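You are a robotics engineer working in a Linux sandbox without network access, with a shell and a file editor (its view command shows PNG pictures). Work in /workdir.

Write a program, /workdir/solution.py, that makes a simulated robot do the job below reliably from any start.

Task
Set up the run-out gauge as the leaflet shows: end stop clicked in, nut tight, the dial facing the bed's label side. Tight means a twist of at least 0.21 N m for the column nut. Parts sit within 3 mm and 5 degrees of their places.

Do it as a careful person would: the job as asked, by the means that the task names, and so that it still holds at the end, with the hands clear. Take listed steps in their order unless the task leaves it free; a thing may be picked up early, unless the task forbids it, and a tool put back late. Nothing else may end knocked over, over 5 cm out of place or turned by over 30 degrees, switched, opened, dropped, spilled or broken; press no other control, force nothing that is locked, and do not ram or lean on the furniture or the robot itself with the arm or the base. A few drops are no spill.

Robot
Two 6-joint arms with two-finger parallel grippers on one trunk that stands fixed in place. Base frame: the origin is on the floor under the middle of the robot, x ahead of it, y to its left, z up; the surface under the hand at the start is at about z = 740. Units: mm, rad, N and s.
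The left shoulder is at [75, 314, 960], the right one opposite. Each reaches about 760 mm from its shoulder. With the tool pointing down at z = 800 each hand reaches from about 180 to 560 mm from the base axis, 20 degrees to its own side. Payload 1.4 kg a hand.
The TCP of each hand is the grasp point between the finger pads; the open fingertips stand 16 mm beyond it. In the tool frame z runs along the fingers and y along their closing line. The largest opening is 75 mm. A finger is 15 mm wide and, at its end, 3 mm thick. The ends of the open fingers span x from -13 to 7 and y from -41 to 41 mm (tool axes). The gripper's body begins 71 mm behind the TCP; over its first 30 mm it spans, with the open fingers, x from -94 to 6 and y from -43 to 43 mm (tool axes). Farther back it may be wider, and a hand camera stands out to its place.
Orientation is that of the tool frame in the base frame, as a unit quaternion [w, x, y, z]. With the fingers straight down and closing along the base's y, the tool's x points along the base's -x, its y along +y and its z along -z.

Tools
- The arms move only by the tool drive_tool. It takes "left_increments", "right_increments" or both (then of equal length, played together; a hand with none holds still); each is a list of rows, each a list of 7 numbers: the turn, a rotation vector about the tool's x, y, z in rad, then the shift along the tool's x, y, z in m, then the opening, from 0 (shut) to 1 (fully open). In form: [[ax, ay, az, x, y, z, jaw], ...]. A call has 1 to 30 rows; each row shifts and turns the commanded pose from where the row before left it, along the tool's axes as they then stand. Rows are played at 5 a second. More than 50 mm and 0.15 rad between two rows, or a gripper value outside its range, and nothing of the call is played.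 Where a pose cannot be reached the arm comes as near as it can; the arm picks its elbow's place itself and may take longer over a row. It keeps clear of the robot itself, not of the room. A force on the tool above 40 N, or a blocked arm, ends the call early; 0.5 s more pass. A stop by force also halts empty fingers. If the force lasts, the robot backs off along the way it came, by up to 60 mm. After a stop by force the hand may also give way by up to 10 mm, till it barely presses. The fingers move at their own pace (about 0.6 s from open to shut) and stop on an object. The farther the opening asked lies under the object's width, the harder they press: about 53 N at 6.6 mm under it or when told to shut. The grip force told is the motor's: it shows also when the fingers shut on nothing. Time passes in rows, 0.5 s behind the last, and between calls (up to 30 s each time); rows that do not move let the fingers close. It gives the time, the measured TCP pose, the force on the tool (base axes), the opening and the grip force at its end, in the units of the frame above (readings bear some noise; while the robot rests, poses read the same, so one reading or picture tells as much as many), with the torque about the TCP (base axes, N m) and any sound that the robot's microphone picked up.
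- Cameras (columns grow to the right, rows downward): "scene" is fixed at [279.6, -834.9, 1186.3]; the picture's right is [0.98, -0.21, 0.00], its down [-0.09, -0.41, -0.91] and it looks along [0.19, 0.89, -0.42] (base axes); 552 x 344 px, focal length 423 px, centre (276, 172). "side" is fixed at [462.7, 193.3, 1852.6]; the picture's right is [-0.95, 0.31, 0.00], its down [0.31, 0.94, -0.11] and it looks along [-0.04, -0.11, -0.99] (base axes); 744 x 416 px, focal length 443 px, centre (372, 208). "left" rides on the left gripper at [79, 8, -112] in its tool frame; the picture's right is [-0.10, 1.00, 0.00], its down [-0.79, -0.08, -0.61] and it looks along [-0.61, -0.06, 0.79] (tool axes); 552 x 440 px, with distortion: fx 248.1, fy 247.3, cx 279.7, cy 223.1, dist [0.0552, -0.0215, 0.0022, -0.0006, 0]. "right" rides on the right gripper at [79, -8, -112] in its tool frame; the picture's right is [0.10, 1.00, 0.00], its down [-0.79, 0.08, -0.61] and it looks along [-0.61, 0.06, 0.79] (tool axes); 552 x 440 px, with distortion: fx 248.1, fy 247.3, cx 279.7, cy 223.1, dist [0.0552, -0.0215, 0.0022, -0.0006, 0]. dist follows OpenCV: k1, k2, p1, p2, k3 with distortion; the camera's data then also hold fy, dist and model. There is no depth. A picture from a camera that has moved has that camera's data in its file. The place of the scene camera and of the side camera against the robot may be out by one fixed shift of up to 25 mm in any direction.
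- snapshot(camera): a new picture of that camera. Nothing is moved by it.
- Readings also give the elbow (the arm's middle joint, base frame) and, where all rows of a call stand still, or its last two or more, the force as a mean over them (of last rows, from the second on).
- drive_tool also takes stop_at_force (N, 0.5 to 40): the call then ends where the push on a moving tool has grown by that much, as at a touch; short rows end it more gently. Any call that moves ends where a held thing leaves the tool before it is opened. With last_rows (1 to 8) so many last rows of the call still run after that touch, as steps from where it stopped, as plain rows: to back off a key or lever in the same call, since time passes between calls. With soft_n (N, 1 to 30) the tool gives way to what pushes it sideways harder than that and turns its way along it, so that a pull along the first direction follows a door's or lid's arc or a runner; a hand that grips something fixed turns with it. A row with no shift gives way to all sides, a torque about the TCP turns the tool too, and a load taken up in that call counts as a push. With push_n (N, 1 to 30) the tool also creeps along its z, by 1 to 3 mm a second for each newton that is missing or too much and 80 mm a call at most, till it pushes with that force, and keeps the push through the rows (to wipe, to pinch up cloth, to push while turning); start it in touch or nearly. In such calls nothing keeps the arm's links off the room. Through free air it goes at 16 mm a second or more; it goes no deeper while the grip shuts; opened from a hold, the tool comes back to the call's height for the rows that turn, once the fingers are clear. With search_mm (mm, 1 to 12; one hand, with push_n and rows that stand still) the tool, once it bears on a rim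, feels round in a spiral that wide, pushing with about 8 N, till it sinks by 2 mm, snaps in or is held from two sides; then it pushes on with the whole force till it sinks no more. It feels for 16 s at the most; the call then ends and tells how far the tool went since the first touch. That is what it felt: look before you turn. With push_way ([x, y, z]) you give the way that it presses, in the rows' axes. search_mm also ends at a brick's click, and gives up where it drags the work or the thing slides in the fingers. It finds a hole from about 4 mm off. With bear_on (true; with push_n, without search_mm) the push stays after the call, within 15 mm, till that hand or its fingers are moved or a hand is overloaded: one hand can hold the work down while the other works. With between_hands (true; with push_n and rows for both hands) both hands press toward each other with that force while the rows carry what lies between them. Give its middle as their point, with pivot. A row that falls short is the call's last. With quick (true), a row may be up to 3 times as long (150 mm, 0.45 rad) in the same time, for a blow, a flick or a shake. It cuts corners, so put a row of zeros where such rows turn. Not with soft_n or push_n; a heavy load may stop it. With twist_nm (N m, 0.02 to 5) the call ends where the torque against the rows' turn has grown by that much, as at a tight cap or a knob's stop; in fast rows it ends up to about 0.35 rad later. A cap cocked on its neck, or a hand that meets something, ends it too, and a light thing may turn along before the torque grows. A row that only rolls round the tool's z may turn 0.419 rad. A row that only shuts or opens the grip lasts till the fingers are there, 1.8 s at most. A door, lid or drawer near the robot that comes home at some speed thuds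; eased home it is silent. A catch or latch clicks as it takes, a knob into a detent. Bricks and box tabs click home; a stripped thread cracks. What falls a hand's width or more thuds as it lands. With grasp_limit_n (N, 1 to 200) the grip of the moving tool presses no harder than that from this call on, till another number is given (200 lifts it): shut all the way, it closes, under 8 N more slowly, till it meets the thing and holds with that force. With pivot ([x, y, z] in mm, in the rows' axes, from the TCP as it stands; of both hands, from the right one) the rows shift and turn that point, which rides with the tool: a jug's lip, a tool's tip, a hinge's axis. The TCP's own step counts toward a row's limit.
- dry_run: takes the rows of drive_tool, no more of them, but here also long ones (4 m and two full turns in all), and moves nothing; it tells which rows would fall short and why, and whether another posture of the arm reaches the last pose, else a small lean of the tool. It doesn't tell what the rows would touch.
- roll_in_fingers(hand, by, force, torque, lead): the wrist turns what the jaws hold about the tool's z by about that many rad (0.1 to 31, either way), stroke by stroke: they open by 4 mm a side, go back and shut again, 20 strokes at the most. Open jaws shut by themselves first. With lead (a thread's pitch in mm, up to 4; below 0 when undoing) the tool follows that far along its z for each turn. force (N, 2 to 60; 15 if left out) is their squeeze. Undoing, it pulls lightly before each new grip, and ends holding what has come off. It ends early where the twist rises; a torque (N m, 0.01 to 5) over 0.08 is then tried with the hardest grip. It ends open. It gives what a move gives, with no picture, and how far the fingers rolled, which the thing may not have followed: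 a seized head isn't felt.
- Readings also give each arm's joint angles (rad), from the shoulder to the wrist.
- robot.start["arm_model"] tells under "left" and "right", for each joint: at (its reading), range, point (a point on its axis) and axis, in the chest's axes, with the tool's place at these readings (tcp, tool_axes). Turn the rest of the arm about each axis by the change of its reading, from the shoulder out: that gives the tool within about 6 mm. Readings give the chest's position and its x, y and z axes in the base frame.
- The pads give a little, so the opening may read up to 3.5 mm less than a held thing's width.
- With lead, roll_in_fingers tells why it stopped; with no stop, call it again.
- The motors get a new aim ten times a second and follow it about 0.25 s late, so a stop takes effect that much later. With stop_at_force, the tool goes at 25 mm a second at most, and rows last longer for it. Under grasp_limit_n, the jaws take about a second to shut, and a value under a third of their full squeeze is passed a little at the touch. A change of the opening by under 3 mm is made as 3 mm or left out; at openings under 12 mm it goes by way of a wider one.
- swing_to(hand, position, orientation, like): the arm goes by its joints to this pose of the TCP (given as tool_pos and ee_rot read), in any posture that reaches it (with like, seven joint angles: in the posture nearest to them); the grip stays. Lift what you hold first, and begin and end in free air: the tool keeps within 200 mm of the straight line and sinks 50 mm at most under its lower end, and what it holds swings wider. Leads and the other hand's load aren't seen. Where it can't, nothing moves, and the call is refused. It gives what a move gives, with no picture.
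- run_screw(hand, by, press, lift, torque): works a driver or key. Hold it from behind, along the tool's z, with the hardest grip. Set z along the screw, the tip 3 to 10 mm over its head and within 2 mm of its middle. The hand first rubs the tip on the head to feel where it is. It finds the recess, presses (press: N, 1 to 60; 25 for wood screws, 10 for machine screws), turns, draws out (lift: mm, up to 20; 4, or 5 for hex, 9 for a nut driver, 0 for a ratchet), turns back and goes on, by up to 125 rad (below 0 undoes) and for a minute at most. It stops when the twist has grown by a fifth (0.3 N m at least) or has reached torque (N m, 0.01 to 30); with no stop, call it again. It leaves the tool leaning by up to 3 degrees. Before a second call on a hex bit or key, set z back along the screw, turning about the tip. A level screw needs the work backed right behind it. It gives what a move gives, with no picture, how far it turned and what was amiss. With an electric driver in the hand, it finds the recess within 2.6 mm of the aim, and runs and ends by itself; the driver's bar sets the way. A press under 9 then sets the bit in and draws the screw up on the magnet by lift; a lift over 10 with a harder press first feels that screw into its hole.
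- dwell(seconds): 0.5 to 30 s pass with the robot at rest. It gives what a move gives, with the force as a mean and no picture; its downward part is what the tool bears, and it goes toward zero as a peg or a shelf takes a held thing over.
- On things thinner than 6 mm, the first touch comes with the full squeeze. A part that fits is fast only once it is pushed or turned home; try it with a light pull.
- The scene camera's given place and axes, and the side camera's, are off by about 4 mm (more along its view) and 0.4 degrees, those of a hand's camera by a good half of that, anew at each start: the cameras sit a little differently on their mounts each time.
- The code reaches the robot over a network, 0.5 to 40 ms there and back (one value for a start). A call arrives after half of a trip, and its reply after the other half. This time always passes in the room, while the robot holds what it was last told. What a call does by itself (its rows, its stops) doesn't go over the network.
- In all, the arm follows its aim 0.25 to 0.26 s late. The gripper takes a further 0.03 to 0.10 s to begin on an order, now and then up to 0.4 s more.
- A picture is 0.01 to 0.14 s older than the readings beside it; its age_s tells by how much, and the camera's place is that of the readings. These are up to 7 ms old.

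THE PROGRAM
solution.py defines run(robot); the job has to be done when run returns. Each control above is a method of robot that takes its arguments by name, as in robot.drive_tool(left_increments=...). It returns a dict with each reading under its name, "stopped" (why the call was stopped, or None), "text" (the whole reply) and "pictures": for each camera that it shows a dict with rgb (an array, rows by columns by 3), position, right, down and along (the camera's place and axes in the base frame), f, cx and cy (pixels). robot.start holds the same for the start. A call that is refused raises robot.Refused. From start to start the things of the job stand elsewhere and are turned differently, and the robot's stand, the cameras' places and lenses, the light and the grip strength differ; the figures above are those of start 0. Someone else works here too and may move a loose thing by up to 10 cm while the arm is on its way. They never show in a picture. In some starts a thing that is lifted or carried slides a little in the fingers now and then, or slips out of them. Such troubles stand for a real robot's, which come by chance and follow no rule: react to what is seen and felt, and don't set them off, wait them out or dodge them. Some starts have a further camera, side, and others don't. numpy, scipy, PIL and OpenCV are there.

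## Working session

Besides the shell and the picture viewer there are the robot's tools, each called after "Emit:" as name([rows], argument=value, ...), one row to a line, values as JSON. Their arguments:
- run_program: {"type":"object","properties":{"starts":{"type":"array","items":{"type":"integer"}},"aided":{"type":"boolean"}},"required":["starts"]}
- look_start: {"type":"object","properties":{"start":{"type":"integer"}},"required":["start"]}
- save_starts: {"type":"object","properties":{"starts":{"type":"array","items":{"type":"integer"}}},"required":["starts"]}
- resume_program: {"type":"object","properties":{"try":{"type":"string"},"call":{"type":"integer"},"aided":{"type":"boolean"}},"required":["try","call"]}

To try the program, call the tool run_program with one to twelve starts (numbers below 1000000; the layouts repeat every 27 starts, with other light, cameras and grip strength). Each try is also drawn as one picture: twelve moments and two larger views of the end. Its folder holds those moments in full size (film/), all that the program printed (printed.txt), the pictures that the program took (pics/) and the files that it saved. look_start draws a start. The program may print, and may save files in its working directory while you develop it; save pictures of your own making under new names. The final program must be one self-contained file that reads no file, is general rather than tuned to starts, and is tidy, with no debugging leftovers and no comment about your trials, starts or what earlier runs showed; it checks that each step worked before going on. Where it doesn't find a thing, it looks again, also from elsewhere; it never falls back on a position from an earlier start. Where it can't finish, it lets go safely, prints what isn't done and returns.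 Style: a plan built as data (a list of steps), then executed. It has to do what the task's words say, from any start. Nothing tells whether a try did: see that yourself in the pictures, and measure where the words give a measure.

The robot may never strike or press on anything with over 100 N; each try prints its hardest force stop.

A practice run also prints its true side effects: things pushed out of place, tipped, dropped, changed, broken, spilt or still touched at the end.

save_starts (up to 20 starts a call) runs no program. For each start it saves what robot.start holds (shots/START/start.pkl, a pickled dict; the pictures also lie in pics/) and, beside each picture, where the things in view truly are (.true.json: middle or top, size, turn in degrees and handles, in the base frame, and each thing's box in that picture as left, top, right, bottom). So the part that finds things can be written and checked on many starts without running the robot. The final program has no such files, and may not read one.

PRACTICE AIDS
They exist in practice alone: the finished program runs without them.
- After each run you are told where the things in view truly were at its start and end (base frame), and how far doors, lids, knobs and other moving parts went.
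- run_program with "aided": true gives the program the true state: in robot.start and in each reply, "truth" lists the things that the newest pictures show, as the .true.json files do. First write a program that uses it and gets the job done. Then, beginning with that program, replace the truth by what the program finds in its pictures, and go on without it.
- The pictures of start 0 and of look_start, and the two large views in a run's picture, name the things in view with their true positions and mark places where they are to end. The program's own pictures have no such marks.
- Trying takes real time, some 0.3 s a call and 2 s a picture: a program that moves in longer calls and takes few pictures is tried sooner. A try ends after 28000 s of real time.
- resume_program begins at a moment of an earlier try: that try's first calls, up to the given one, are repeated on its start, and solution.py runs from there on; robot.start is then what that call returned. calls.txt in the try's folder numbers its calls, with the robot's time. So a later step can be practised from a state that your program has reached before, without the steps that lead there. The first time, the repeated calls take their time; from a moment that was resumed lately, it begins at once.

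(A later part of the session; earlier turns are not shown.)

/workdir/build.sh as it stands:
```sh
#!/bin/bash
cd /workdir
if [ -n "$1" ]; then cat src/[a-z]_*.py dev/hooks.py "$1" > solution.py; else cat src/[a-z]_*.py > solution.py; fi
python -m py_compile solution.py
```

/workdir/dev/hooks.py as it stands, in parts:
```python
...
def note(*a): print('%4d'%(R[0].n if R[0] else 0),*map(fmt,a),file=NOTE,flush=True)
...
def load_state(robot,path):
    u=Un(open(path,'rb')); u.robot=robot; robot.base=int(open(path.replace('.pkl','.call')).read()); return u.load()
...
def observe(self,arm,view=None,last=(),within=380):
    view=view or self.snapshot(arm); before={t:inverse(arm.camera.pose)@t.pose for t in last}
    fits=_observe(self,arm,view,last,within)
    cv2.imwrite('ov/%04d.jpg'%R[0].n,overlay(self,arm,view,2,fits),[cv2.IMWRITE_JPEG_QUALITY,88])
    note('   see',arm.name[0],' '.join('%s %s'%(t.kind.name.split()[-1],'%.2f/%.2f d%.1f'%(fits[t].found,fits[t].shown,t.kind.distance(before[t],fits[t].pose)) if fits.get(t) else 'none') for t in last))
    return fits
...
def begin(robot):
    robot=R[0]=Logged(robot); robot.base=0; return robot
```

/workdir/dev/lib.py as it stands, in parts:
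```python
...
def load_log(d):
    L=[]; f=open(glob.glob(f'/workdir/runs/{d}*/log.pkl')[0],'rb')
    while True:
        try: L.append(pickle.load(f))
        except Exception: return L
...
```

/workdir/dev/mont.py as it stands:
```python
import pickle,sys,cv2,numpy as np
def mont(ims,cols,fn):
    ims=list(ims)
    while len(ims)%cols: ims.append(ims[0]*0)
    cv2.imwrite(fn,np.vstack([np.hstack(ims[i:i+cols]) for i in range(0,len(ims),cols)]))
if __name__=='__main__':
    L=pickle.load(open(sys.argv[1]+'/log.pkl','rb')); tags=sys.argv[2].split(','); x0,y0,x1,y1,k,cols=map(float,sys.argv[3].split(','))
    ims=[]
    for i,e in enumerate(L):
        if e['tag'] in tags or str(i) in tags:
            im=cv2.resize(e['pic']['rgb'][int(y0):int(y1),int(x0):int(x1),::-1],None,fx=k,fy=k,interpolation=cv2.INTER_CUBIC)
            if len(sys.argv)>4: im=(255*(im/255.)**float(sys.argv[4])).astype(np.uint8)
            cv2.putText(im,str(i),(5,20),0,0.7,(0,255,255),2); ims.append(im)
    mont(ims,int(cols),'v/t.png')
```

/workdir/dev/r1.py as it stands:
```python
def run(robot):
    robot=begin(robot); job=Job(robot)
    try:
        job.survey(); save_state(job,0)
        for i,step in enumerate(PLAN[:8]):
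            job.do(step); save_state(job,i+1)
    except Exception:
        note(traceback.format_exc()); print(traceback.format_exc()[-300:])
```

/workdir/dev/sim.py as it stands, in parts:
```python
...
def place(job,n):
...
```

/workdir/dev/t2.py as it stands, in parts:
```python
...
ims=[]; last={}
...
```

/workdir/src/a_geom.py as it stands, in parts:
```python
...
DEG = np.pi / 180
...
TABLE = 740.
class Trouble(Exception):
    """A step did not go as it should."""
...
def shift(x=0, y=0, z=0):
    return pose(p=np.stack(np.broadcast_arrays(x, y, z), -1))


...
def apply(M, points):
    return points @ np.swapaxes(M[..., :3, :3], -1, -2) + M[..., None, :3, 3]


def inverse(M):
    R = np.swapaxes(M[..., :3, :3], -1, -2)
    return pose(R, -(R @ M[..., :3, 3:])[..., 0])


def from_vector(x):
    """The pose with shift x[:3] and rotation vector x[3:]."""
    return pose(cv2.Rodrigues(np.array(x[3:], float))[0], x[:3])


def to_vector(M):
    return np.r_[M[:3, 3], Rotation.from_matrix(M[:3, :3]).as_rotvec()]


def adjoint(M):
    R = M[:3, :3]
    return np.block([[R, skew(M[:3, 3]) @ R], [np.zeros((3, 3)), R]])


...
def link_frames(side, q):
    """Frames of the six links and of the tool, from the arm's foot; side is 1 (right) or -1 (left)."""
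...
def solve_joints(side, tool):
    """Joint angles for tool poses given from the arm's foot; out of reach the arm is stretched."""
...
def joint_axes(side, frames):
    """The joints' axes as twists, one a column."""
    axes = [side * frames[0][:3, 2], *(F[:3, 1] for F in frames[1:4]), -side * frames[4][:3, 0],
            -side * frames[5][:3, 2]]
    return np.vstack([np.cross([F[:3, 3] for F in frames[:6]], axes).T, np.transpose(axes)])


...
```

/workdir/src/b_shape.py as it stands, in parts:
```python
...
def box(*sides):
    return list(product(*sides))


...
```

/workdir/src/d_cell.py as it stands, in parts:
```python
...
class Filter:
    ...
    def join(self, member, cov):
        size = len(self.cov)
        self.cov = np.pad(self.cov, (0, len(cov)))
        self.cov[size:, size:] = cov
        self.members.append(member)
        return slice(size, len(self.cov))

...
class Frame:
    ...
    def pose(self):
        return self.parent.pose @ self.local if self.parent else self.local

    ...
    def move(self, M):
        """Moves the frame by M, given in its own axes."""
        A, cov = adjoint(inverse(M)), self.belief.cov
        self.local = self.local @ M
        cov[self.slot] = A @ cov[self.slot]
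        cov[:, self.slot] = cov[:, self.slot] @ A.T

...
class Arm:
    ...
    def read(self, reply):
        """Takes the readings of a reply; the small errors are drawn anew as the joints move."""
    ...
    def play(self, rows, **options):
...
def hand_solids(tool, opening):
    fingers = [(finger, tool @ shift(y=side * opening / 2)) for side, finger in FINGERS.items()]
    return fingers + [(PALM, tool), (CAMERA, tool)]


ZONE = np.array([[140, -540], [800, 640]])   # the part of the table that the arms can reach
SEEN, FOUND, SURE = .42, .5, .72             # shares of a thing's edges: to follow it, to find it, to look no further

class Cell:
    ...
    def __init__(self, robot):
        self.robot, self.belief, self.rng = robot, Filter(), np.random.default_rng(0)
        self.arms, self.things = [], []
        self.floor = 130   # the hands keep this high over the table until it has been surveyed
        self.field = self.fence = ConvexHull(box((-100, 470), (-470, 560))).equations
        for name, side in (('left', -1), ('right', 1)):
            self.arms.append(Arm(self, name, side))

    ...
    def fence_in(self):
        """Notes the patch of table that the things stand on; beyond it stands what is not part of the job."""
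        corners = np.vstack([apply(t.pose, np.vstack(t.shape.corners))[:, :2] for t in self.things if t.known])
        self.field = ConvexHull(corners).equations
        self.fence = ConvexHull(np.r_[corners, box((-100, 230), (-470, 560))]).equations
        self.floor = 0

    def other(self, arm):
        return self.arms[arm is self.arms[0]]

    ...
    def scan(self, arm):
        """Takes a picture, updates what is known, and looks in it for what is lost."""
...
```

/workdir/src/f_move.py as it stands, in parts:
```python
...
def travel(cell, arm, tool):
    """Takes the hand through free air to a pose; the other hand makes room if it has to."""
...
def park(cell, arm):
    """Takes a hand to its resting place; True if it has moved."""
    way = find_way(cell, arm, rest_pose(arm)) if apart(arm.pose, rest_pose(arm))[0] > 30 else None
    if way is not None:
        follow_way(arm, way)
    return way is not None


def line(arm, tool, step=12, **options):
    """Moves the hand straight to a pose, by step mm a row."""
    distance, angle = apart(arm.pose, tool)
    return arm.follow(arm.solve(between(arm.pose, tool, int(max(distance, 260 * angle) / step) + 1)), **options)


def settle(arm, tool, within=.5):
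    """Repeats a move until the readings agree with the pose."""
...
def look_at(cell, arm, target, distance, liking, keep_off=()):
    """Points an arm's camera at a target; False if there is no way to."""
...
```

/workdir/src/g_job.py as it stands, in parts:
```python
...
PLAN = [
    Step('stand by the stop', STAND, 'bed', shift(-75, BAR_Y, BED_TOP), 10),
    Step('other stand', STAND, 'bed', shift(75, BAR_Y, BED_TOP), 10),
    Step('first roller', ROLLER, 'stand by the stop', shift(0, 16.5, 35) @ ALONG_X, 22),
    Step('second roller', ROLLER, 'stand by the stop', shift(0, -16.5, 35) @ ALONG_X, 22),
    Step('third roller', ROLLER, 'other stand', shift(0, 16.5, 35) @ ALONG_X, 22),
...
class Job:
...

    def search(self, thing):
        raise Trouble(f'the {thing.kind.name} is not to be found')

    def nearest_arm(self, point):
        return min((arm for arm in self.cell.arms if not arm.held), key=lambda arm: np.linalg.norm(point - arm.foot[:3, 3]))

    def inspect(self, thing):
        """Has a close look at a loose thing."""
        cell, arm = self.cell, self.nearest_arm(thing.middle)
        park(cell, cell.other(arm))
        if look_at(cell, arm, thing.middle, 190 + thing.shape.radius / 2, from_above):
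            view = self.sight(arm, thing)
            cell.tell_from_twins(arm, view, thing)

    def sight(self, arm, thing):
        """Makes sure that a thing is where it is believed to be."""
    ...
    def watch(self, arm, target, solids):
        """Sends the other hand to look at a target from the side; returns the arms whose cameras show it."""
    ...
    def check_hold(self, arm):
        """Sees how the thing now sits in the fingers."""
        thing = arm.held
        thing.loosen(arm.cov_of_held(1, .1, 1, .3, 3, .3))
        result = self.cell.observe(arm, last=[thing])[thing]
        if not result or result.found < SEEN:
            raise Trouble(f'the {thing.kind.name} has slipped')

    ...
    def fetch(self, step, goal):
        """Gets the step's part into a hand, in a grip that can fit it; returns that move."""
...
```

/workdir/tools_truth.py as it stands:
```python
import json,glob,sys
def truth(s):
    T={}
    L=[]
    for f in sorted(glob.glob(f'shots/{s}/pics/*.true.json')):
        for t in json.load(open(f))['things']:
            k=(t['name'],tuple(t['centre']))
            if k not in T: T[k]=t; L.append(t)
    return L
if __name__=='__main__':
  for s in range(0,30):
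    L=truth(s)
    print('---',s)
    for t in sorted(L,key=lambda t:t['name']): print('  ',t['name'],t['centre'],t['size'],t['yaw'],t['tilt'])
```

View /workdir/v/t.png

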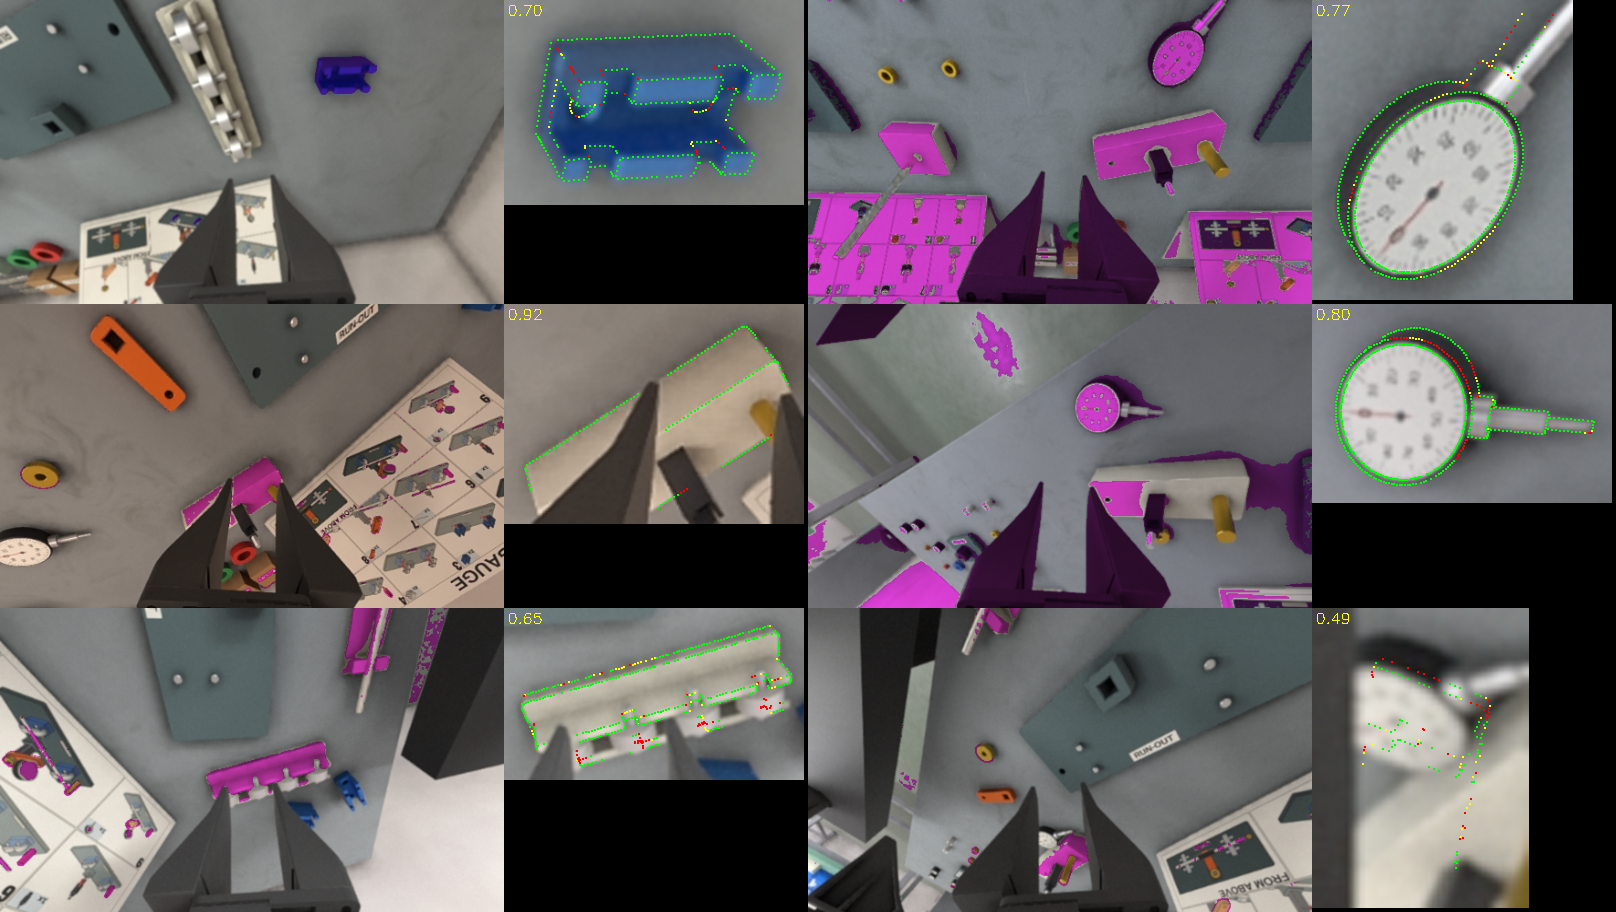

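```bash
cd /workdir; python - <<'E'
p='src/d_cell.py'; s=open(p).read()
s=s.replace("SEEN, FOUND, SURE = .42, .5, .72  ","SEEN, FOUND, SURE = .48, .57, .8  ")
s=s.replace("""        self.field = self.fence = ConvexHull""","""        self.occupied = np.zeros((0, 2))
        self.field = self.fence = ConvexHull""")
s=s.replace("""        corners = np.vstack([apply(t.pose, np.vstack(t.shape.corners))[:, :2] for t in self.things if t.known])
        self.field = ConvexHull(corners).equations
        self.fence = ConvexHull(np.r_[corners, box((-100, 230), (-470, 560))]).equations
""","""        corners = [apply(t.pose, np.vstack(t.shape.corners))[:, :2] for t in self.things if t.known]
        hull = ConvexHull(np.vstack([self.occupied, *corners]))
        self.occupied, self.field = hull.points[hull.vertices], hull.equations
        self.fence = ConvexHull(np.r_[self.occupied, box((-100, 230), (-470, 560))]).equations
""")
open(p,'w').write(s)
p='src/g_job.py'; s=open(p).read()
s=s.replace("""    def search(self, thing):
        raise Trouble(f'the {thing.kind.name} is not to be found')
""","""    def search(self, thing):
        \"\"\"Looks for a lost thing where it was last seen or glimpsed, and then all over the table.\"\"\"
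        cell, tried = self.cell, []
        spots = [np.array([x, y, TABLE]) for y in (-130, 130, -360, 380) for x in (320, 560)]
        while thing.lost:
            hints = [spot for _, spot in sorted(thing.hints, key=lambda hint: -hint[0])] if len(tried) < 5 else []
            fresh = [spot for spot in hints + spots if all(np.linalg.norm(spot - old) > 60 for old in tried)]
            if not fresh:
                raise Trouble(f'the {thing.kind.name} is not to be found')
            tried.append(fresh[0])
            arm = self.nearest_arm(fresh[0])
            park(cell, cell.other(arm))
            if look_at(cell, arm, fresh[0], 250 + thing.shape.radius / 2, from_above):
                cell.scan(arm)
""")
open(p,'w').write(s)
E
./build.sh dev/r1.py
```

```text
(no output)
```

Emit:
run_program(starts=[3])

```text
start 3: the program ran to its end; ended at 277 s after 302 calls; force stops 0; side effects: runout roller is still touched; picture: runs/014_start3/film.png
truly, at the start (base frame, mm): gauge bed middle [443.0, 79.0, 763.0], turned -81.0 degrees; roller stand middle [481.0, 448.0, 760.0], turned -8.0 degrees; roller stand middle [293.0, 236.0, 760.0], turned -113.0 degrees; steel roller middle [412.0, 282.0, 775.0], turned -81.0 degrees; steel roller middle [458.0, 290.0, 775.0], turned -81.0 degrees; steel roller middle [503.0, 297.0, 775.0], turned -81.0 degrees; steel roller middle [548.0, 305.0, 775.0], turned -81.0 degrees; square column middle [546.0, -205.0, 808.0], turned -70.0 degrees; test bar middle [306.0, 61.0, 764.0], turned -85.0 degrees; dial arm middle [354.0, -113.0, 747.0], turned -175.0 degrees; small dial indicator middle [416.0, -209.0, 749.0], turned -116.0 degrees; brass end stop middle [525.0, -146.0, 805.0],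 turned -70.0 degrees; column nut middle [300.0, -125.0, 747.0], turned 82.0 degrees; nylon bar rest middle [306.0, 61.0, 753.0], turned -85.0 degrees; nylon roller holder middle [480.0, 293.0, 760.0], turned -81.0 degrees; nylon gauge holder middle [546.0, -205.0, 761.0], turned -70.0 degrees
truly, at the end (base frame, mm): gauge bed middle [443.0, 79.0, 763.0], turned -81.0 degrees; roller stand middle [433.0, 2.0, 778.0], turned -81.0 degrees; roller stand middle [410.0, 150.0, 778.0], turned -81.0 degrees; steel roller middle [426.0, 153.0, 804.0], turned -81.0 degrees; steel roller middle [394.0, 142.0, 806.0], turned -81.0 degrees; steel roller middle [450.0, 6.0, 826.0], turned -82.0 degrees; steel roller middle [548.0, 305.0, 775.0], turned -81.0 degrees; square column middle [546.0, -205.0, 808.0], turned -70.0 degrees; test bar middle [306.0, 61.0, 764.0], turned -85.0 degrees; dial arm middle [354.0, -113.0, 747.0], turned -175.0 degrees; small dial indicator middle [416.0, -209.0, 749.0], turned -116.0 degrees; brass end stop middle [525.0, -146.0, 805.0], turned -70.0 degrees; column nut middle [300.0, -125.0, 747.0], turned 82.0 degrees; nylon bar rest middle [306.0, 61.0, 753.0], turned -85.0 degrees; nylon gauge holder middle [546.0, -205.0, 761.0], turned -70.0 degrees; nylon roller holder middle [480.0, 293.0, 760.0], turned -81.0 degrees
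^^^^^^^^^^^^^^^^^^^^^^^^^^^^^^^^^^^^^^^^^^^^^^^^^^^^^^^^^^^^^^^
  File "solution.py", line 1609, in fit
    self.check_hold(arm)
    ~~~~~~~~~~~~~~~^^^^^
  File "solution.py", line 1553, in check_hold
    raise Trouble(f'the {thing.kind.name} has slipped')
<run_path>.Trouble: the roller has slipped
```

```bash
cd /workdir; tail -n +9 runs/014*/notes.txt | head -90 | cut -c1-150
```

```text
  20 == state 0 call 20 real 24s
  20 pick roller stand left cost 1.06 tilt 0 w 27.00 at [295.9 239.4 760.8]
  24    see l stand 0.79/1.00 d0.9
  28    see l stand 0.74/1.00 d0.7
  30    see l stand 0.68/1.00 d1.5
  33    see l stand 0.68/1.00 d0.8
  36    see l stand 0.71/0.93 d0.8
  36 held, off plan [-0.1 -0.4 0.7 -0.8 0.2 0.2] opening 26.80
  38    see l stand 0.72/0.94 d0.4
  40    see l bed 0.73/0.66 d0.3 stand 0.72/0.94 d0.1
  41    see r bed 0.71/0.74 d2.2 stand 0.79/0.68 d2.0
  47    see l bed 0.71/0.61 d0.9 stand 0.74/0.94 d0.1
  48    see r bed 0.69/0.70 d0.5 stand 0.78/0.68 d0.6
  54    see l bed 0.71/0.63 d0.8 stand 0.74/0.94 d0.1
  55    see r bed 0.70/0.71 d0.4 stand 0.77/0.67 d0.4
  61    see l bed 0.74/0.63 d0.5 stand 0.74/0.94 d0.1
  62    see r bed 0.67/0.72 d0.4 stand 0.78/0.66 d0.3
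  68    see l bed 0.70/0.62 d0.8 stand 0.74/0.94 d0.2
  69    see r bed 0.68/0.70 d0.4 stand 0.78/0.68 d0.4
  73    see l bed 0.71/0.61 d0.6 stand 0.75/0.94 d0.1
  74    see r bed 0.70/0.73 d0.3 stand 0.82/0.68 d0.4
  80 stand by the stop 7 10.46 [0.5 0.4 1.7] None
  81 stand by the stop 1 9.84 [-0.9 0.5 5.2] None
  82 stand by the stop -3 9.93 [-0.9 0.5 5.6] None
  83    see l bed 0.68/0.63 d0.9 stand 0.74/0.94 d0.1
  84    see r bed 0.68/0.69 d0.6 stand 0.78/0.67 d0.3
  84 seated [0.6 0.3 10.6 -0.1 0.0 0.0]
  88    see l bed 0.75/0.74 d1.2 stand 0.39/1.00 d3.5
  89    see r bed 0.68/0.70 d0.3 stand 0.78/1.00 d7.6
  89 released [-2.3 -0.8 7.6 -0.6 8.0 -1.0]
  89 == state 1 call 89 real 90s
  89 pick roller stand left cost 1.36 tilt 10 w 27.00 at [495.0 443.7 760.7]
  93    see l stand 0.81/1.00 d2.4
  96    see l stand 0.78/1.00 d1.1
  99    see l stand 0.76/1.00 d1.0
 105    see l stand 0.79/1.00 d1.3
 113    see l stand 0.78/0.92 d0.8
 113 held, off plan [0.1 1.4 -0.8 -0.2 -0.1 0.2] opening 26.80
 115    see l stand 0.76/0.89 d0.6
 117    see l bed 0.65/0.55 d0.8 stand 0.74/0.89 d0.2
 118    see r bed 0.67/0.76 d2.6 stand 0.77/0.68 d1.5
 124    see l bed 0.67/0.56 d1.3 stand 0.75/0.89 d0.2
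 125    see r bed 0.65/0.67 d0.5 stand 0.78/0.66 d0.6
 131    see l bed 0.57/0.57 d1.3 stand 0.73/0.89 d0.3
 132    see r bed 0.63/0.69 d0.6 stand 0.73/0.69 d1.0
 134    see l bed 0.66/0.56 d1.9 stand 0.75/0.89 d0.2
 135    see r bed 0.67/0.70 d0.5 stand 0.78/0.68 d1.0
 141    see l bed 0.64/0.55 d1.3 stand 0.75/0.89 d0.1
 142    see r bed 0.66/0.73 d0.5 stand 0.79/0.68 d0.5
 143 other stand 7 7.12 [0.7 0.5 -0.2] None
 144 other stand 1 0.27 [1.1 -1.2 0.2] None
 145 other stand -3 -0.26 [-3.0 0.2 0.7] None
 146    see l bed 0.68/0.49 d1.2 stand 0.73/0.89 d0.1
 147    see r bed 0.65/0.57 d0.5 stand 0.75/0.67 d0.5
 147 seated [-0.8 0.9 0.1 0.1 0.2 -0.2]
 151    see l bed 0.61/0.64 d1.1 stand 0.75/1.00 d2.4
 152    see r bed 0.72/0.72 d0.4 stand 0.73/0.96 d0.8
 152 released [-0.9 1.2 -0.0 -0.8 0.2 -0.6]
 152 == state 2 call 152 real 149s
 152 pick roller left cost 1.47 tilt 4 w 40.00 at [421.0 282.8 776.3]
 156    see l roller 0.80/0.94 d0.9
 158    see l roller 0.70/0.94 d0.7
 160    see l roller 0.72/0.94 d0.4
 166    see l roller 0.74/0.94 d0.8
 170    see l roller 0.57/0.87 d0.6
 170 held, off plan [0.0 -0.1 -0.2 -0.5 0.2 0.0] opening 39.20
 172    see l roller 0.57/0.85 d1.7
 174    see l stand 0.70/0.91 d0.5 roller 0.55/0.86 d0.5
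 175    see r stand 0.79/1.00 d3.5 roller 0.76/0.66 d4.4
 181    see l stand 0.69/0.84 d1.1 roller 0.62/0.85 d0.3
 182    see r stand 0.81/1.00 d0.2 roller 0.68/0.64 d0.6
 184    see l stand 0.70/0.80 d0.8 roller 0.59/0.84 d0.3
 185    see r stand 0.79/1.00 d0.2 roller 0.73/0.63 d0.6
 191    see l stand 0.70/0.82 d1.2 roller 0.66/0.85 d0.2
 192    see r stand 0.80/1.00 d0.2 roller 0.76/0.62 d1.0
 193 first roller 19 21.36 [-0.7 -0.4 0.4] None
 194 first roller 13 20.61 [-0.3 -0.4 2.5] None
 195 first roller 7 10.96 [0.4 0.5 4.3] None
 196 first roller 1 10.90 [3.8 -0.1 6.0] None
 197 first roller -3 10.40 [0.1 -1.0 6.5] None
 198    see l stand 0.14/0.71 d1.1 roller 0.64/0.83 d0.3
 199    see r stand 0.15/0.79 d0.7 roller 0.79/0.51 d0.1
 199 seated [-10.3 0.1 5.8 -0.4 -1.4 0.5]
 203    see l stand 0.28/0.75 d1.7 roller 0.85/0.97 d1.6
 204    see r stand 0.17/0.83 d0.8 roller 0.80/0.88 d1.7
 204 released [-10.2 -0.5 6.5 0.2 -1.1 0.3]
 204 == state 3 call 204 real 192s
 204 pick roller left cost 1.54 tilt 10 w 40.00 at [466.7 291.4 775.4]
 208    see l roller 0.74/0.94 d0.5
 210    see l roller 0.74/0.94 d1.0
```

```bash
cd /workdir
cat > dev/ov.py <<'E'
import sys,glob,cv2,numpy as np
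sys.path.insert(0,'/workdir/dev'); from mont import mont
d=glob.glob(f'/workdir/runs/{sys.argv[1]}*')[0]; crop=[300,60,800,520]; k=1; cols=3; ims=[]
for a in sys.argv[2:]:
    if ',' in a: crop=list(map(int,a.split(',')))
    elif a[0]=='x': k=float(a[1:])
    elif a[0]=='c': cols=int(a[1:])
    else:
        im=cv2.imread(f'{d}/ov/{int(a):04d}.jpg')[crop[1]:crop[3],crop[0]:crop[2]]; im=cv2.resize(im,None,fx=k,fy=k,interpolation=cv2.INTER_AREA if k<1 else cv2.INTER_CUBIC); cv2.putText(im,a,(3,18),0,.6,(0,255,255),2); ims.append(im)
mont(ims,min(cols,len(ims)),'/workdir/v/t.png')
E
python dev/ov.py 014 33 73 74 89 191 192
cat > /tmp/d.py <<'E'
exec(open('/workdir/dev/lib.py').read())
L=load_log('014'); prev=None
for i,(name,kw,r) in enumerate(L):
    if name=='drive_tool' and 'left_increments' in kw:
        p=np.array(r['left_tool_pos']); q=np.delete(r['left_joint angles'],2); M=link_frames(-1,q)[-1]
        rows=np.array(kw['left_increments'])
        if 42<=i<=66 or 119<=i<=130: print(i,len(rows),'cmd',(M[:3,:3]@rows[:,3:6].sum(0)*1000).round(1),'moved',(p-prev).round(1),'F',r['left_contact_force'],r['left_torque'])
        prev=p
E
python /tmp/d.py
```

```text
42 1 cmd [ -3.1   1.1 -10.8] moved [-3.7  0.7 -8.7] F [-3.8, 0.5, -0.3] [-0.04, -0.03, -0.03]
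43 1 cmd [ 4.  -0.9  3.4] moved [ 2.3 -0.8  1.9] F [-1.1, 0.9, -0.6] [0.01, 0.03, -0.03]
44 1 cmd [ 0.6  3.1 -0.8] moved [ 1.3  1.2 -0.5] F [0.2, 0.5, -1.1] [-0.01, -0.01, -0.03]
45 1 cmd [-0.7 -0.7  3.4] moved [-0.6 -0.3  0.5] F [2.7, -0.4, -1.1] [0.02, 0.0, 0.0]
46 1 cmd [-0.3  0.3 -3.4] moved [-1.   0.9  0.5] F [-2.0, -0.3, -1.0] [-0.02, 0.0, 0.03]
49 1 cmd [-2.6 -1.4 -3.6] moved [-0.1 -1.2 -2.1] F [0.6, 0.1, -0.5] [-0.05, -0.02, 0.01]
50 1 cmd [ 2.4 -1.9  3.6] moved [-0.1 -0.4  0.9] F [-1.8, 1.2, -1.5] [0.0, 0.0, -0.01]
51 1 cmd [-1.1 -0.2 -0.1] moved [ 0.1 -0.1 -0.1] F [-1.7, -0.1, -0.8] [0.0, 0.02, -0.01]
52 1 cmd [ 0.7 -0.7  2.6] moved [-0.2 -1.4 -1.2] F [0.4, -0.5, -1.6] [-0.05, -0.01, -0.02]
53 1 cmd [3.5 2.3 3.2] moved [2.1 1.3 2.2] F [0.7, 0.2, -2.0] [-0.03, -0.02, 0.0]
56 1 cmd [-2.7  1.8 -2.9] moved [-0.7  1.7 -0.4] F [4.3, -1.7, -1.8] [-0.02, 0.11, 0.03]
57 1 cmd [-1.7 -3.5 -3.1] moved [-1.3 -2.8  1.2] F [-1.3, 1.2, -1.1] [0.01, 0.0, 0.01]
58 1 cmd [-1.3  1.8 -2.9] moved [-0.8  1.5 -4.5] F [1.7, -0.2, 0.2] [0.03, -0.06, -0.04]
59 1 cmd [6.2 0.6 9.1] moved [ 1.7 -0.1  4. ] F [1.2, 0.0, -1.4] [-0.06, 0.01, 0.03]
60 1 cmd [-3.   1.1 -4.5] moved [ 1.1  1.4 -0.5] F [0.4, -1.3, -1.1] [0.0, 0.05, 0.03]
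63 1 cmd [-2.5 -3.5 -1.6] moved [-2.1 -2.5 -0.6] F [1.0, 0.6, -0.4] [-0.02, 0.01, -0.02]
64 1 cmd [ 2.   1.6 -0. ] moved [ 0.9  1.8 -0.7] F [-3.7, 1.0, -0.6] [0.01, -0.04, 0.02]
65 1 cmd [ 0.3  0.3 -0.1] moved [ 0.9 -0.7  1.4] F [-2.4, 0.5, -1.0] [0.02, 0.0, -0.04]
66 1 cmd [-5.   1.7 -2.4] moved [-3.1  1.  -1.3] F [-0.9, 0.9, -0.5] [-0.02, 0.03, 0.05]
119 1 cmd [ 8.1  3.7 -0.2] moved [ 3.8  2.8 -6.5] F [-1.6, 0.6, -1.7] [-0.01, 0.03, 0.0]
120 1 cmd [ 4.3 -3.   3.8] moved [ 5.6 -1.9  3.2] F [5.7, -4.4, -1.7] [0.08, 0.01, -0.05]
121 1 cmd [-10.3   3.1  -8.5] moved [-6.6  2.5 -3.3] F [4.8, -3.7, -2.4] [0.02, 0.03, 0.01]
122 1 cmd [ 2.8 -3.6  1.1] moved [ 0.4 -0.2 -0.5] F [-2.5, 2.2, -1.5] [0.02, -0.04, 0.01]
123 1 cmd [ 2.5 -2.6  1. ] moved [ 2.9 -3.3  0.3] F [4.0, -4.3, -0.4] [0.05, -0.02, 0.04]
126 1 cmd [-2.7  3.9  5.5] moved [-4.2  3.7  0.4] F [-0.7, 0.4, -1.4] [-0.05, 0.05, 0.03]
127 1 cmd [ 2.6 -2.6 -3. ] moved [ 3.9 -3.4  3.9] F [-5.5, 4.9, -0.9] [-0.07, 0.0, 0.0]
128 1 cmd [0.5 1.3 2.5] moved [ 0.3  2.4 -1.1] F [5.5, -4.3, -1.8] [0.02, 0.04, -0.01]
129 1 cmd [-3.1  0.4 -7.4] moved [-2.3 -0.3 -2.3] F [0.4, -0.7, -1.3] [-0.02, 0.02, 0.01]
130 1 cmd [ 1.1 -3.1  3.1] moved [ 0.4 -1.7  1. ] F [-4.5, 4.5, -1.8] [-0.02, -0.01, -0.04]
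```

View /workdir/v/t.png

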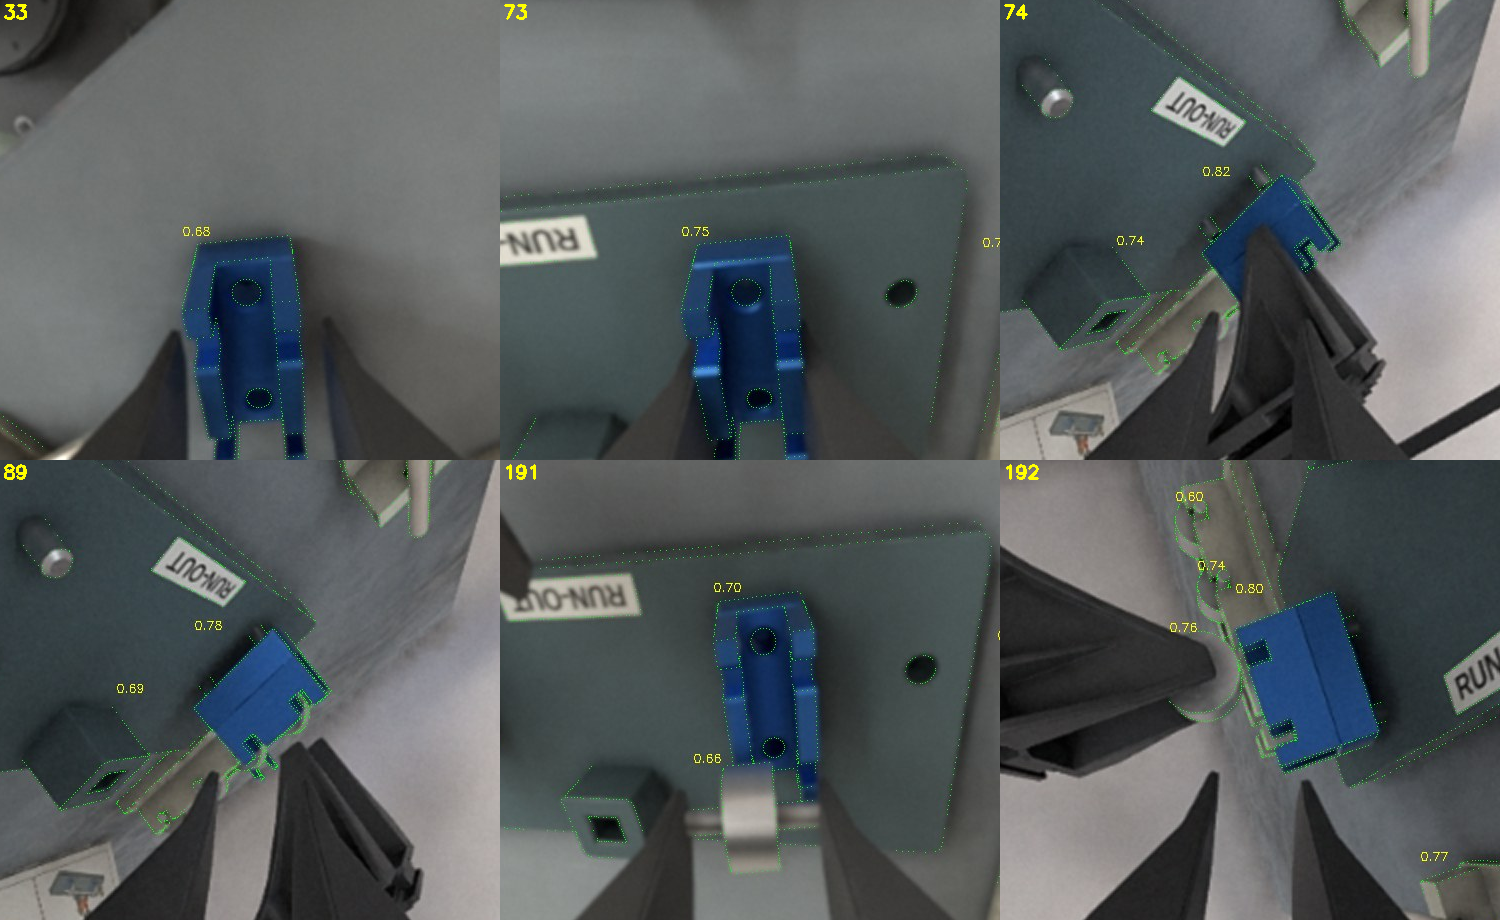

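```bash
cd /workdir; cat >> dev/lib.py <<'E'
def joint_log(d,h):
    """(index, rows, aim joints, measured joints, reply) for each drive call of hand h; the aim is integrated from the start"""
    L=load_log(d); side=-1 if h=='left' else 1; st=L[0][2]; foot=shift(*st['arm_model'][h]['point'][0][:2])@pose(p=st['chest position'])
    def meas(r):
        T=link_frames(side,np.delete(r[h+'_joint angles'],2))[-1]; T[:3,3]=r[h+'_tool_pos']-foot[:3,3]; return T
    C=meas(st); out=[]
    for i,(name,kw,r) in enumerate(L):
        if name=='drive_tool' and h+'_increments' in kw:
            rows=np.array(kw[h+'_increments'])
            for row in rows: C=C@from_vector(np.r_[row[3:6]*1000,row[:3]])
            out.append((i,rows,solve_joints(side,C),solve_joints(side,meas(r)),r))
    return out
E
cat > /tmp/d.py <<'E'
exec(open('/workdir/dev/lib.py').read())
J=joint_log('014','left')
for a,b in zip(J,J[1:]):
    if 42<=b[0]<=58 or 119<=b[0]<=130: print(b[0],'daim',((b[2]-a[2])/DEG).round(2),'dq',((b[3]-a[3])/DEG).round(2),'e',((b[2]-b[3])/DEG).round(2))
im=np.full((300,1500,3),255,np.uint8)
for j in range(6):
    cv2.line(im,(250*j,150),(250*j+240,150),(200,200,200)); cv2.line(im,(250*j+125,0),(250*j+125,300),(200,200,200))
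    for a,b in zip(J,J[1:]):
        u=(b[2]-a[3])[j]/DEG; e=(b[2]-b[3])[j]/DEG
        cv2.circle(im,(int(250*j+125+np.clip(u,-1.5,1.5)*80),int(150-e*160)),2,(255,0,0) if len(b[1])==1 else (0,0,255),-1)
cv2.imwrite('v/t.png',im)
E
python /tmp/d.py
```

```text
42 daim [ 0.32  0.59  1.65 -2.05  0.73  0.11] dq [ 0.32  0.25  1.73 -1.86  0.57  0.09] e [ 0.23  0.1  -0.37  0.45  0.07  0.09]
43 daim [-0.32  0.14 -1.12  0.61 -0.6  -0.11] dq [-0.16  0.09 -0.65  0.33 -0.4  -0.1 ] e [ 0.07  0.15 -0.85  0.73 -0.13  0.08]
44 daim [-0.25  0.07  0.04  0.03  0.54  0.1 ] dq [-0.04  0.22 -0.32  0.15  0.51  0.3 ] e [-0.14  0.   -0.49  0.61 -0.1  -0.12]
45 daim [-0.1  -0.98  0.84 -0.56 -0.68 -0.69] dq [-0.02 -0.37  0.52 -0.44 -0.29 -0.31] e [-0.21 -0.6  -0.17  0.49 -0.49 -0.5 ]
46 daim [-0.09  1.04 -0.79  0.57 -0.17 -0.08] dq [-0.17  0.18 -0.31  0.65 -0.23 -0.17] e [-0.14  0.25 -0.64  0.4  -0.43 -0.41]
49 daim [ 0.53  0.03  0.8  -0.73  0.62  0.74] dq [ 0.21  0.07  0.36 -0.65  0.12  0.21] e [ 0.19  0.22 -0.19  0.32  0.07  0.12]
50 daim [ 0.18 -0.11 -0.79  0.54  0.07  0.11] dq [ 0.07  0.03 -0.26  0.35  0.   -0.05] e [ 0.29  0.07 -0.72  0.52  0.14  0.27]
51 daim [ 0.09 -0.38  0.67 -0.5   0.04  0.09] dq [-0.04  0.15 -0.2   0.17 -0.11 -0.04] e [ 0.42 -0.45  0.14 -0.15  0.3   0.4 ]
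52 daim [ 0.06 -0.57  0.23 -0.19  0.03  0.1 ] dq [ 0.25 -0.13  0.45 -0.67  0.11  0.13] e [ 0.24 -0.9  -0.08  0.33  0.22  0.37]
53 daim [-0.48 -0.05 -0.79  0.65  0.07  0.07] dq [-0.29  0.   -0.58  0.52  0.   -0.  ] e [ 0.05 -0.95 -0.29  0.47  0.29  0.44]
56 daim [-0.09 -0.04  0.87 -0.5   0.05 -0.21] dq [-0.07 -0.41  0.75 -0.52  0.4   0.38] e [ 0.04 -0.58 -0.17  0.48 -0.06 -0.16]
57 daim [ 0.35  1.13 -0.95  0.66 -0.68 -0.67] dq [ 0.35  0.38 -0.83  0.97 -0.4  -0.57] e [ 0.04  0.17 -0.3   0.17 -0.34 -0.27]
58 daim [-0.28 -0.1   0.94 -0.82 -0.07  0.6 ] dq [-0.29  0.15  0.91 -1.12 -0.23  0.11] e [ 0.05 -0.08 -0.27  0.47 -0.18  0.22]
119 daim [-0.6  -0.83  1.54 -2.43  0.89 -0.26] dq [-0.3  -0.06  1.57 -2.26  0.68 -0.07] e [-0.15 -0.85  0.24 -0.38  0.24 -0.05]
120 daim [-0.23 -0.05 -0.74 -0.22 -0.59  0.25] dq [-0.28 -0.14 -0.49 -0.58 -0.17  0.12] e [-0.1  -0.77 -0.02 -0.03 -0.17  0.07]
121 daim [ 0.46  0.63  0.9   0.68 -0.02 -0.44] dq [ 0.27 -0.16  1.07  0.3   0.13 -0.13] e [ 0.08  0.01 -0.19  0.35 -0.32 -0.24]
122 daim [ 0.12  0.47 -1.16  0.17 -0.03  0.3 ] dq [-0.01  0.29 -0.42  0.25 -0.   -0.01] e [ 0.21  0.2  -0.92  0.27 -0.35  0.07]
123 daim [ 0.04  0.01 -0.23 -0.51 -0.05  0.3 ] dq [ 0.03  0.21 -0.45 -0.57 -0.24  0.03] e [ 0.22 -0.   -0.7   0.32 -0.16  0.34]
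126 daim [ 0.05 -1.24  1.01  0.54  0.61 -0.42] dq [ 0.02 -0.87  1.53 -0.09  0.23  0.02] e [ 0.25 -0.38 -1.23  0.94  0.22 -0.1 ]
127 daim [ 0.03  1.17 -1.48  0.24 -0.12 -0.23] dq [ 0.09  0.75 -2.35  1.25  0.05 -0.31] e [ 0.2   0.04 -0.36 -0.07  0.04 -0.01]
128 daim [-0.37 -1.1   1.52 -1.01 -0.46  0.73] dq [-0.34 -0.46  1.14 -0.79 -0.17  0.46] e [ 0.17 -0.6   0.01 -0.29 -0.25  0.26]
129 daim [ 0.29  0.9   0.04 -0.13  0.18 -0.62] dq [ 0.26  0.06  0.41 -0.25  0.11 -0.43] e [ 0.2   0.24 -0.36 -0.17 -0.18  0.07]
130 daim [ 0.11  0.1  -0.9   0.54 -0.2   0.69] dq [ 0.11  0.15 -0.51  0.3  -0.    0.51] e [ 0.21  0.19 -0.75  0.06 -0.37  0.25]
```

View /workdir/v/t.png

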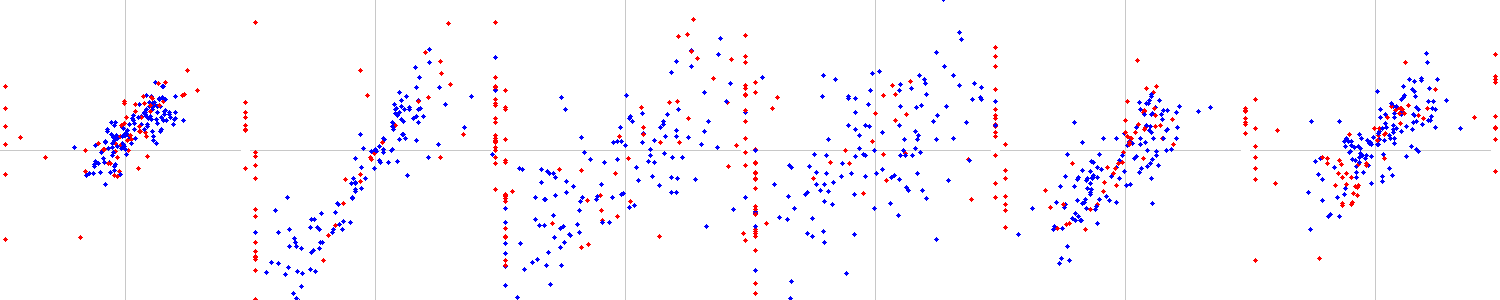

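```bash
cd /workdir; cat > /tmp/d.py <<'E'
exec(open('/workdir/dev/lib.py').read())
J=joint_log('014','left'); E=[];T=[];JJ=[]
for i,rows,aim,q,r in J:
    F=link_frames(-1,q); ax=joint_axes(-1,F); p=F[-1][:3,3]; f=np.array(r['left_contact_force']); t=np.array(r['left_torque'])*1000+np.cross(p,f)
    T.append(-np.r_[f,t]@ax/1000); E.append((aim-q)/DEG); JJ.append(adjoint(pose(p=-p))@ax)
E,T=np.array(E),np.array(T); R=E*0
im=np.full((300,1500,3),255,np.uint8)
for j in range(6):
    A=np.c_[T[:,j],np.ones(len(T))]; c=np.linalg.lstsq(A,E[:,j],rcond=None)[0]; R[:,j]=E[:,j]-A@c; print(j,'deg/Nm',c,'sd e %.2f res %.2f tau sd %.2f'%(E[:,j].std(),R[:,j].std(),T[:,j].std()))
    for t,e in zip(T[:,j],E[:,j]): cv2.circle(im,(int(250*j+125+t/T[:,j].std()*45),int(150-e*130)),2,(255,0,0),-1)
cv2.imwrite('v/t.png',im)
C=np.array([j@r*DEG for j,r in zip(JJ,R)])/[1,1,1,DEG,DEG,DEG]
print(C.std(0)); print('lag1 corr',[round(np.corrcoef(C[1:,k],C[:-1,k])[0,1],2) for k in range(6)]); print(np.corrcoef(R.T))
for (i,rows,*_),c in list(zip(J,C))[18:48]: print(i,len(rows),np.abs(rows[:,:6]).sum()>0,c.round(1))
E
python /tmp/d.py
```

```text
0 deg/Nm [0.15 0.12] sd e 0.16 res 0.16 tau sd 0.24
1 deg/Nm [0.46 0.02] sd e 0.55 res 0.46 tau sd 0.68
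2 deg/Nm [ 0.2  -0.05] sd e 0.43 res 0.39 tau sd 0.88
3 deg/Nm [ 0.01 -0.11] sd e 0.59 res 0.59 tau sd 0.60
4 deg/Nm [ 1.01 -0.04] sd e 0.30 res 0.28 tau sd 0.11
5 deg/Nm [0.64 0.06] sd e 0.23 res 0.22 tau sd 0.08
[1.89 1.25 3.32 0.31 0.53 0.2 ]
lag1 corr [np.float64(0.2), np.float64(0.24), np.float64(0.13), np.float64(0.24), np.float64(0.17), np.float64(0.1)]
[[ 1.   -0.    0.09 -0.18  0.31  0.48]
 [-0.    1.   -0.06 -0.12  0.02 -0.23]
 [ 0.09 -0.06  1.   -0.7   0.16  0.03]
 [-0.18 -0.12 -0.7   1.   -0.2  -0.1 ]
 [ 0.31  0.02  0.16 -0.2   1.    0.18]
 [ 0.48 -0.23  0.03 -0.1   0.18  1.  ]]
43 1 True [-0.1  0.6  0.6  0.2  0.5  0. ]
44 1 True [-0.2  2.4  0.8  0.2  0.4  0.1]
45 1 True [ 1.5  1.5  5.4 -0.4 -0.2 -0.1]
46 1 True [-1.   0.4 -1.2 -0.3  0.8 -0.2]
49 1 True [-1.3  0.5 -0.6  0.3  0.4  0. ]
50 1 True [-1.   0.2 -1.   0.5  0.5 -0. ]
51 1 True [-1.9 -1.2  0.1  0.3  0.  -0. ]
52 1 True [ 0.  -0.6  4.6  0.1 -0.3  0.2]
53 1 True [ 1.5  1.2  5.2  0.3 -0.4  0.5]
56 1 True [ 1.6 -0.   5.3 -0.2 -0.3 -0. ]
57 1 True [-1.7  1.2 -2.2  0.1  0.7 -0.2]
58 1 True [ 0.8  0.2  3.3 -0.1 -0.   0.2]
59 1 True [ 3.9  1.3  6.  -0.  -0.7  0.5]
60 1 True [-0.8 -0.   2.1  0.1 -0.1 -0. ]
63 1 True [-0.   0.3  1.8 -0.  -0.1 -0.3]
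64 1 True [-2.2  0.3 -0.7  0.1  0.6 -0.2]
65 1 True [-2.2  1.  -1.8  0.6  0.8 -0.1]
66 1 True [-2.8  1.8 -1.6  0.4  0.5 -0.2]
67 1 True [ 1.1 -0.8  4.2 -0.1 -0.7 -0.2]
70 1 True [-1.2 -0.5  1.7  0.   0.  -0.4]
71 1 True [-1.   0.7 -0.7  0.2  0.4  0.1]
72 1 True [-0.8  0.7  0.4 -0.   0.2 -0.2]
75 1 True [-1.5  0.8 -1.2  0.4  0.4 -0.5]
76 1 True [ 0.7 -0.7  1.3  0.1 -0.3 -0.2]
77 1 True [ 0.4 -1.2  2.9 -0.3 -0.   0.2]
78 1 True [ 0.3 -0.4  3.4 -0.6 -0.1  0.2]
79 1 True [ 1.4  0.5  5.5 -0.5 -0.7  0.2]
80 3 True [-0.6  2.1 -2.7  0.3  0.2  0.3]
81 4 True [ 0.8  0.2 -4.7  0.1 -0.5 -0.2]
82 5 True [ 1.4  1.  -8.5  0.1 -0.6  0.1]
```

View /workdir/v/t.png

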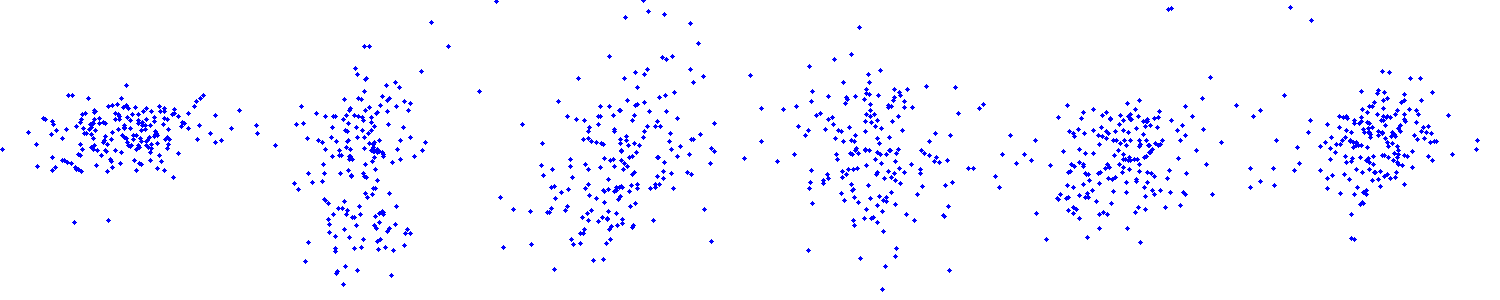

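```bash
cd /workdir; sed -n '19,22p' runs/014*/calls.txt
cat >> dev/hooks.py <<'E'
def resume(robot,run,tag):
    robot=begin(robot); job=load_state(robot,glob.glob(f'/workdir/runs/{run}*/state_{tag}.pkl')[0]); return job
import glob
def off(thing,base,goal): return to_vector(inverse(base.pose@goal)@thing.pose)/[1,1,1,DEG,DEG,DEG]
def words(r): return ' | '.join(l for l in r['text'].split('\n') if not l.startswith(('left_','right_','chest','time')))[:400]
def guarded(f):
    def run(robot):
        try: f(robot)
        except Exception: note(traceback.format_exc()); print(traceback.format_exc()[-200:])
    return run
def to_hover(job,step):
    cell=job.cell; move=job.fetch(step,job.built[step.base].pose@step.goal)
    arm,thing,base=move.arm,move.arm.held,job.built[step.base]; goal=inverse(base.pose)@move.place
    tool=lambda h: shift(z=h)@base.pose@goal@inverse(thing.local)
    park(cell,cell.other(arm)); travel(cell,arm,tool(step.depth+14)); job.check_hold(arm)
    eyes=job.watch(arm,move.place[:3,3]+8*Z,hand_solids(tool(0),75)+hand_solids(tool(0)@shift(z=-40),75))
    for e in eyes: cell.observe(e,last=[base,thing])
    return arm,thing,base,goal,tool,eyes
E
cat > dev/r2.py <<'E'
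@guarded
def run(robot):
    job=resume(robot,'014',0); cell=job.cell; step=PLAN[0]
    arm,thing,base,goal,tool,eyes=to_hover(job,step)
    for k,(dx,dy) in enumerate(((0,0),(0,0),(1.5,0),(0,1.5),(-1.5,-1),(2.5,0),(0,-2.5),(0,0))):
        settle(arm,shift(dx,dy)@tool(step.depth+4),1.)
        for e in eyes: cell.observe(e,last=[base,thing])
        note('before',off(thing,base,goal))
        t=cell.robot.last['time']
        r=arm.play([np.zeros(6)]*2,push_n=8,search_mm=4,push_way=list(-arm.pose[2,:3]))
        note('%.1fs'%(r['time']-t),words(r),r['left_contact_force'],off(thing,base,goal))
        for e in eyes: cell.observe(e,last=[base,thing])
        note('after',off(thing,base,goal))
        arm.aim=arm.angles.copy(); a=arm.pose.copy()
        r=arm.play([np.zeros(6)]*2); note('zero rows',arm.pose[:3,3]-a[:3,3],r['left_contact_force'])
        r=line(arm,shift(z=16)@a,4,free=False); note('up16',arm.pose[:3,3]-a[:3,3],r['left_contact_force'])
E
./build.sh dev/r2.py
```

```text
19 33.2 s drive_tool
20 33.2 s snapshot
21 36.0 s drive_tool
22 37.1 s drive_tool
```

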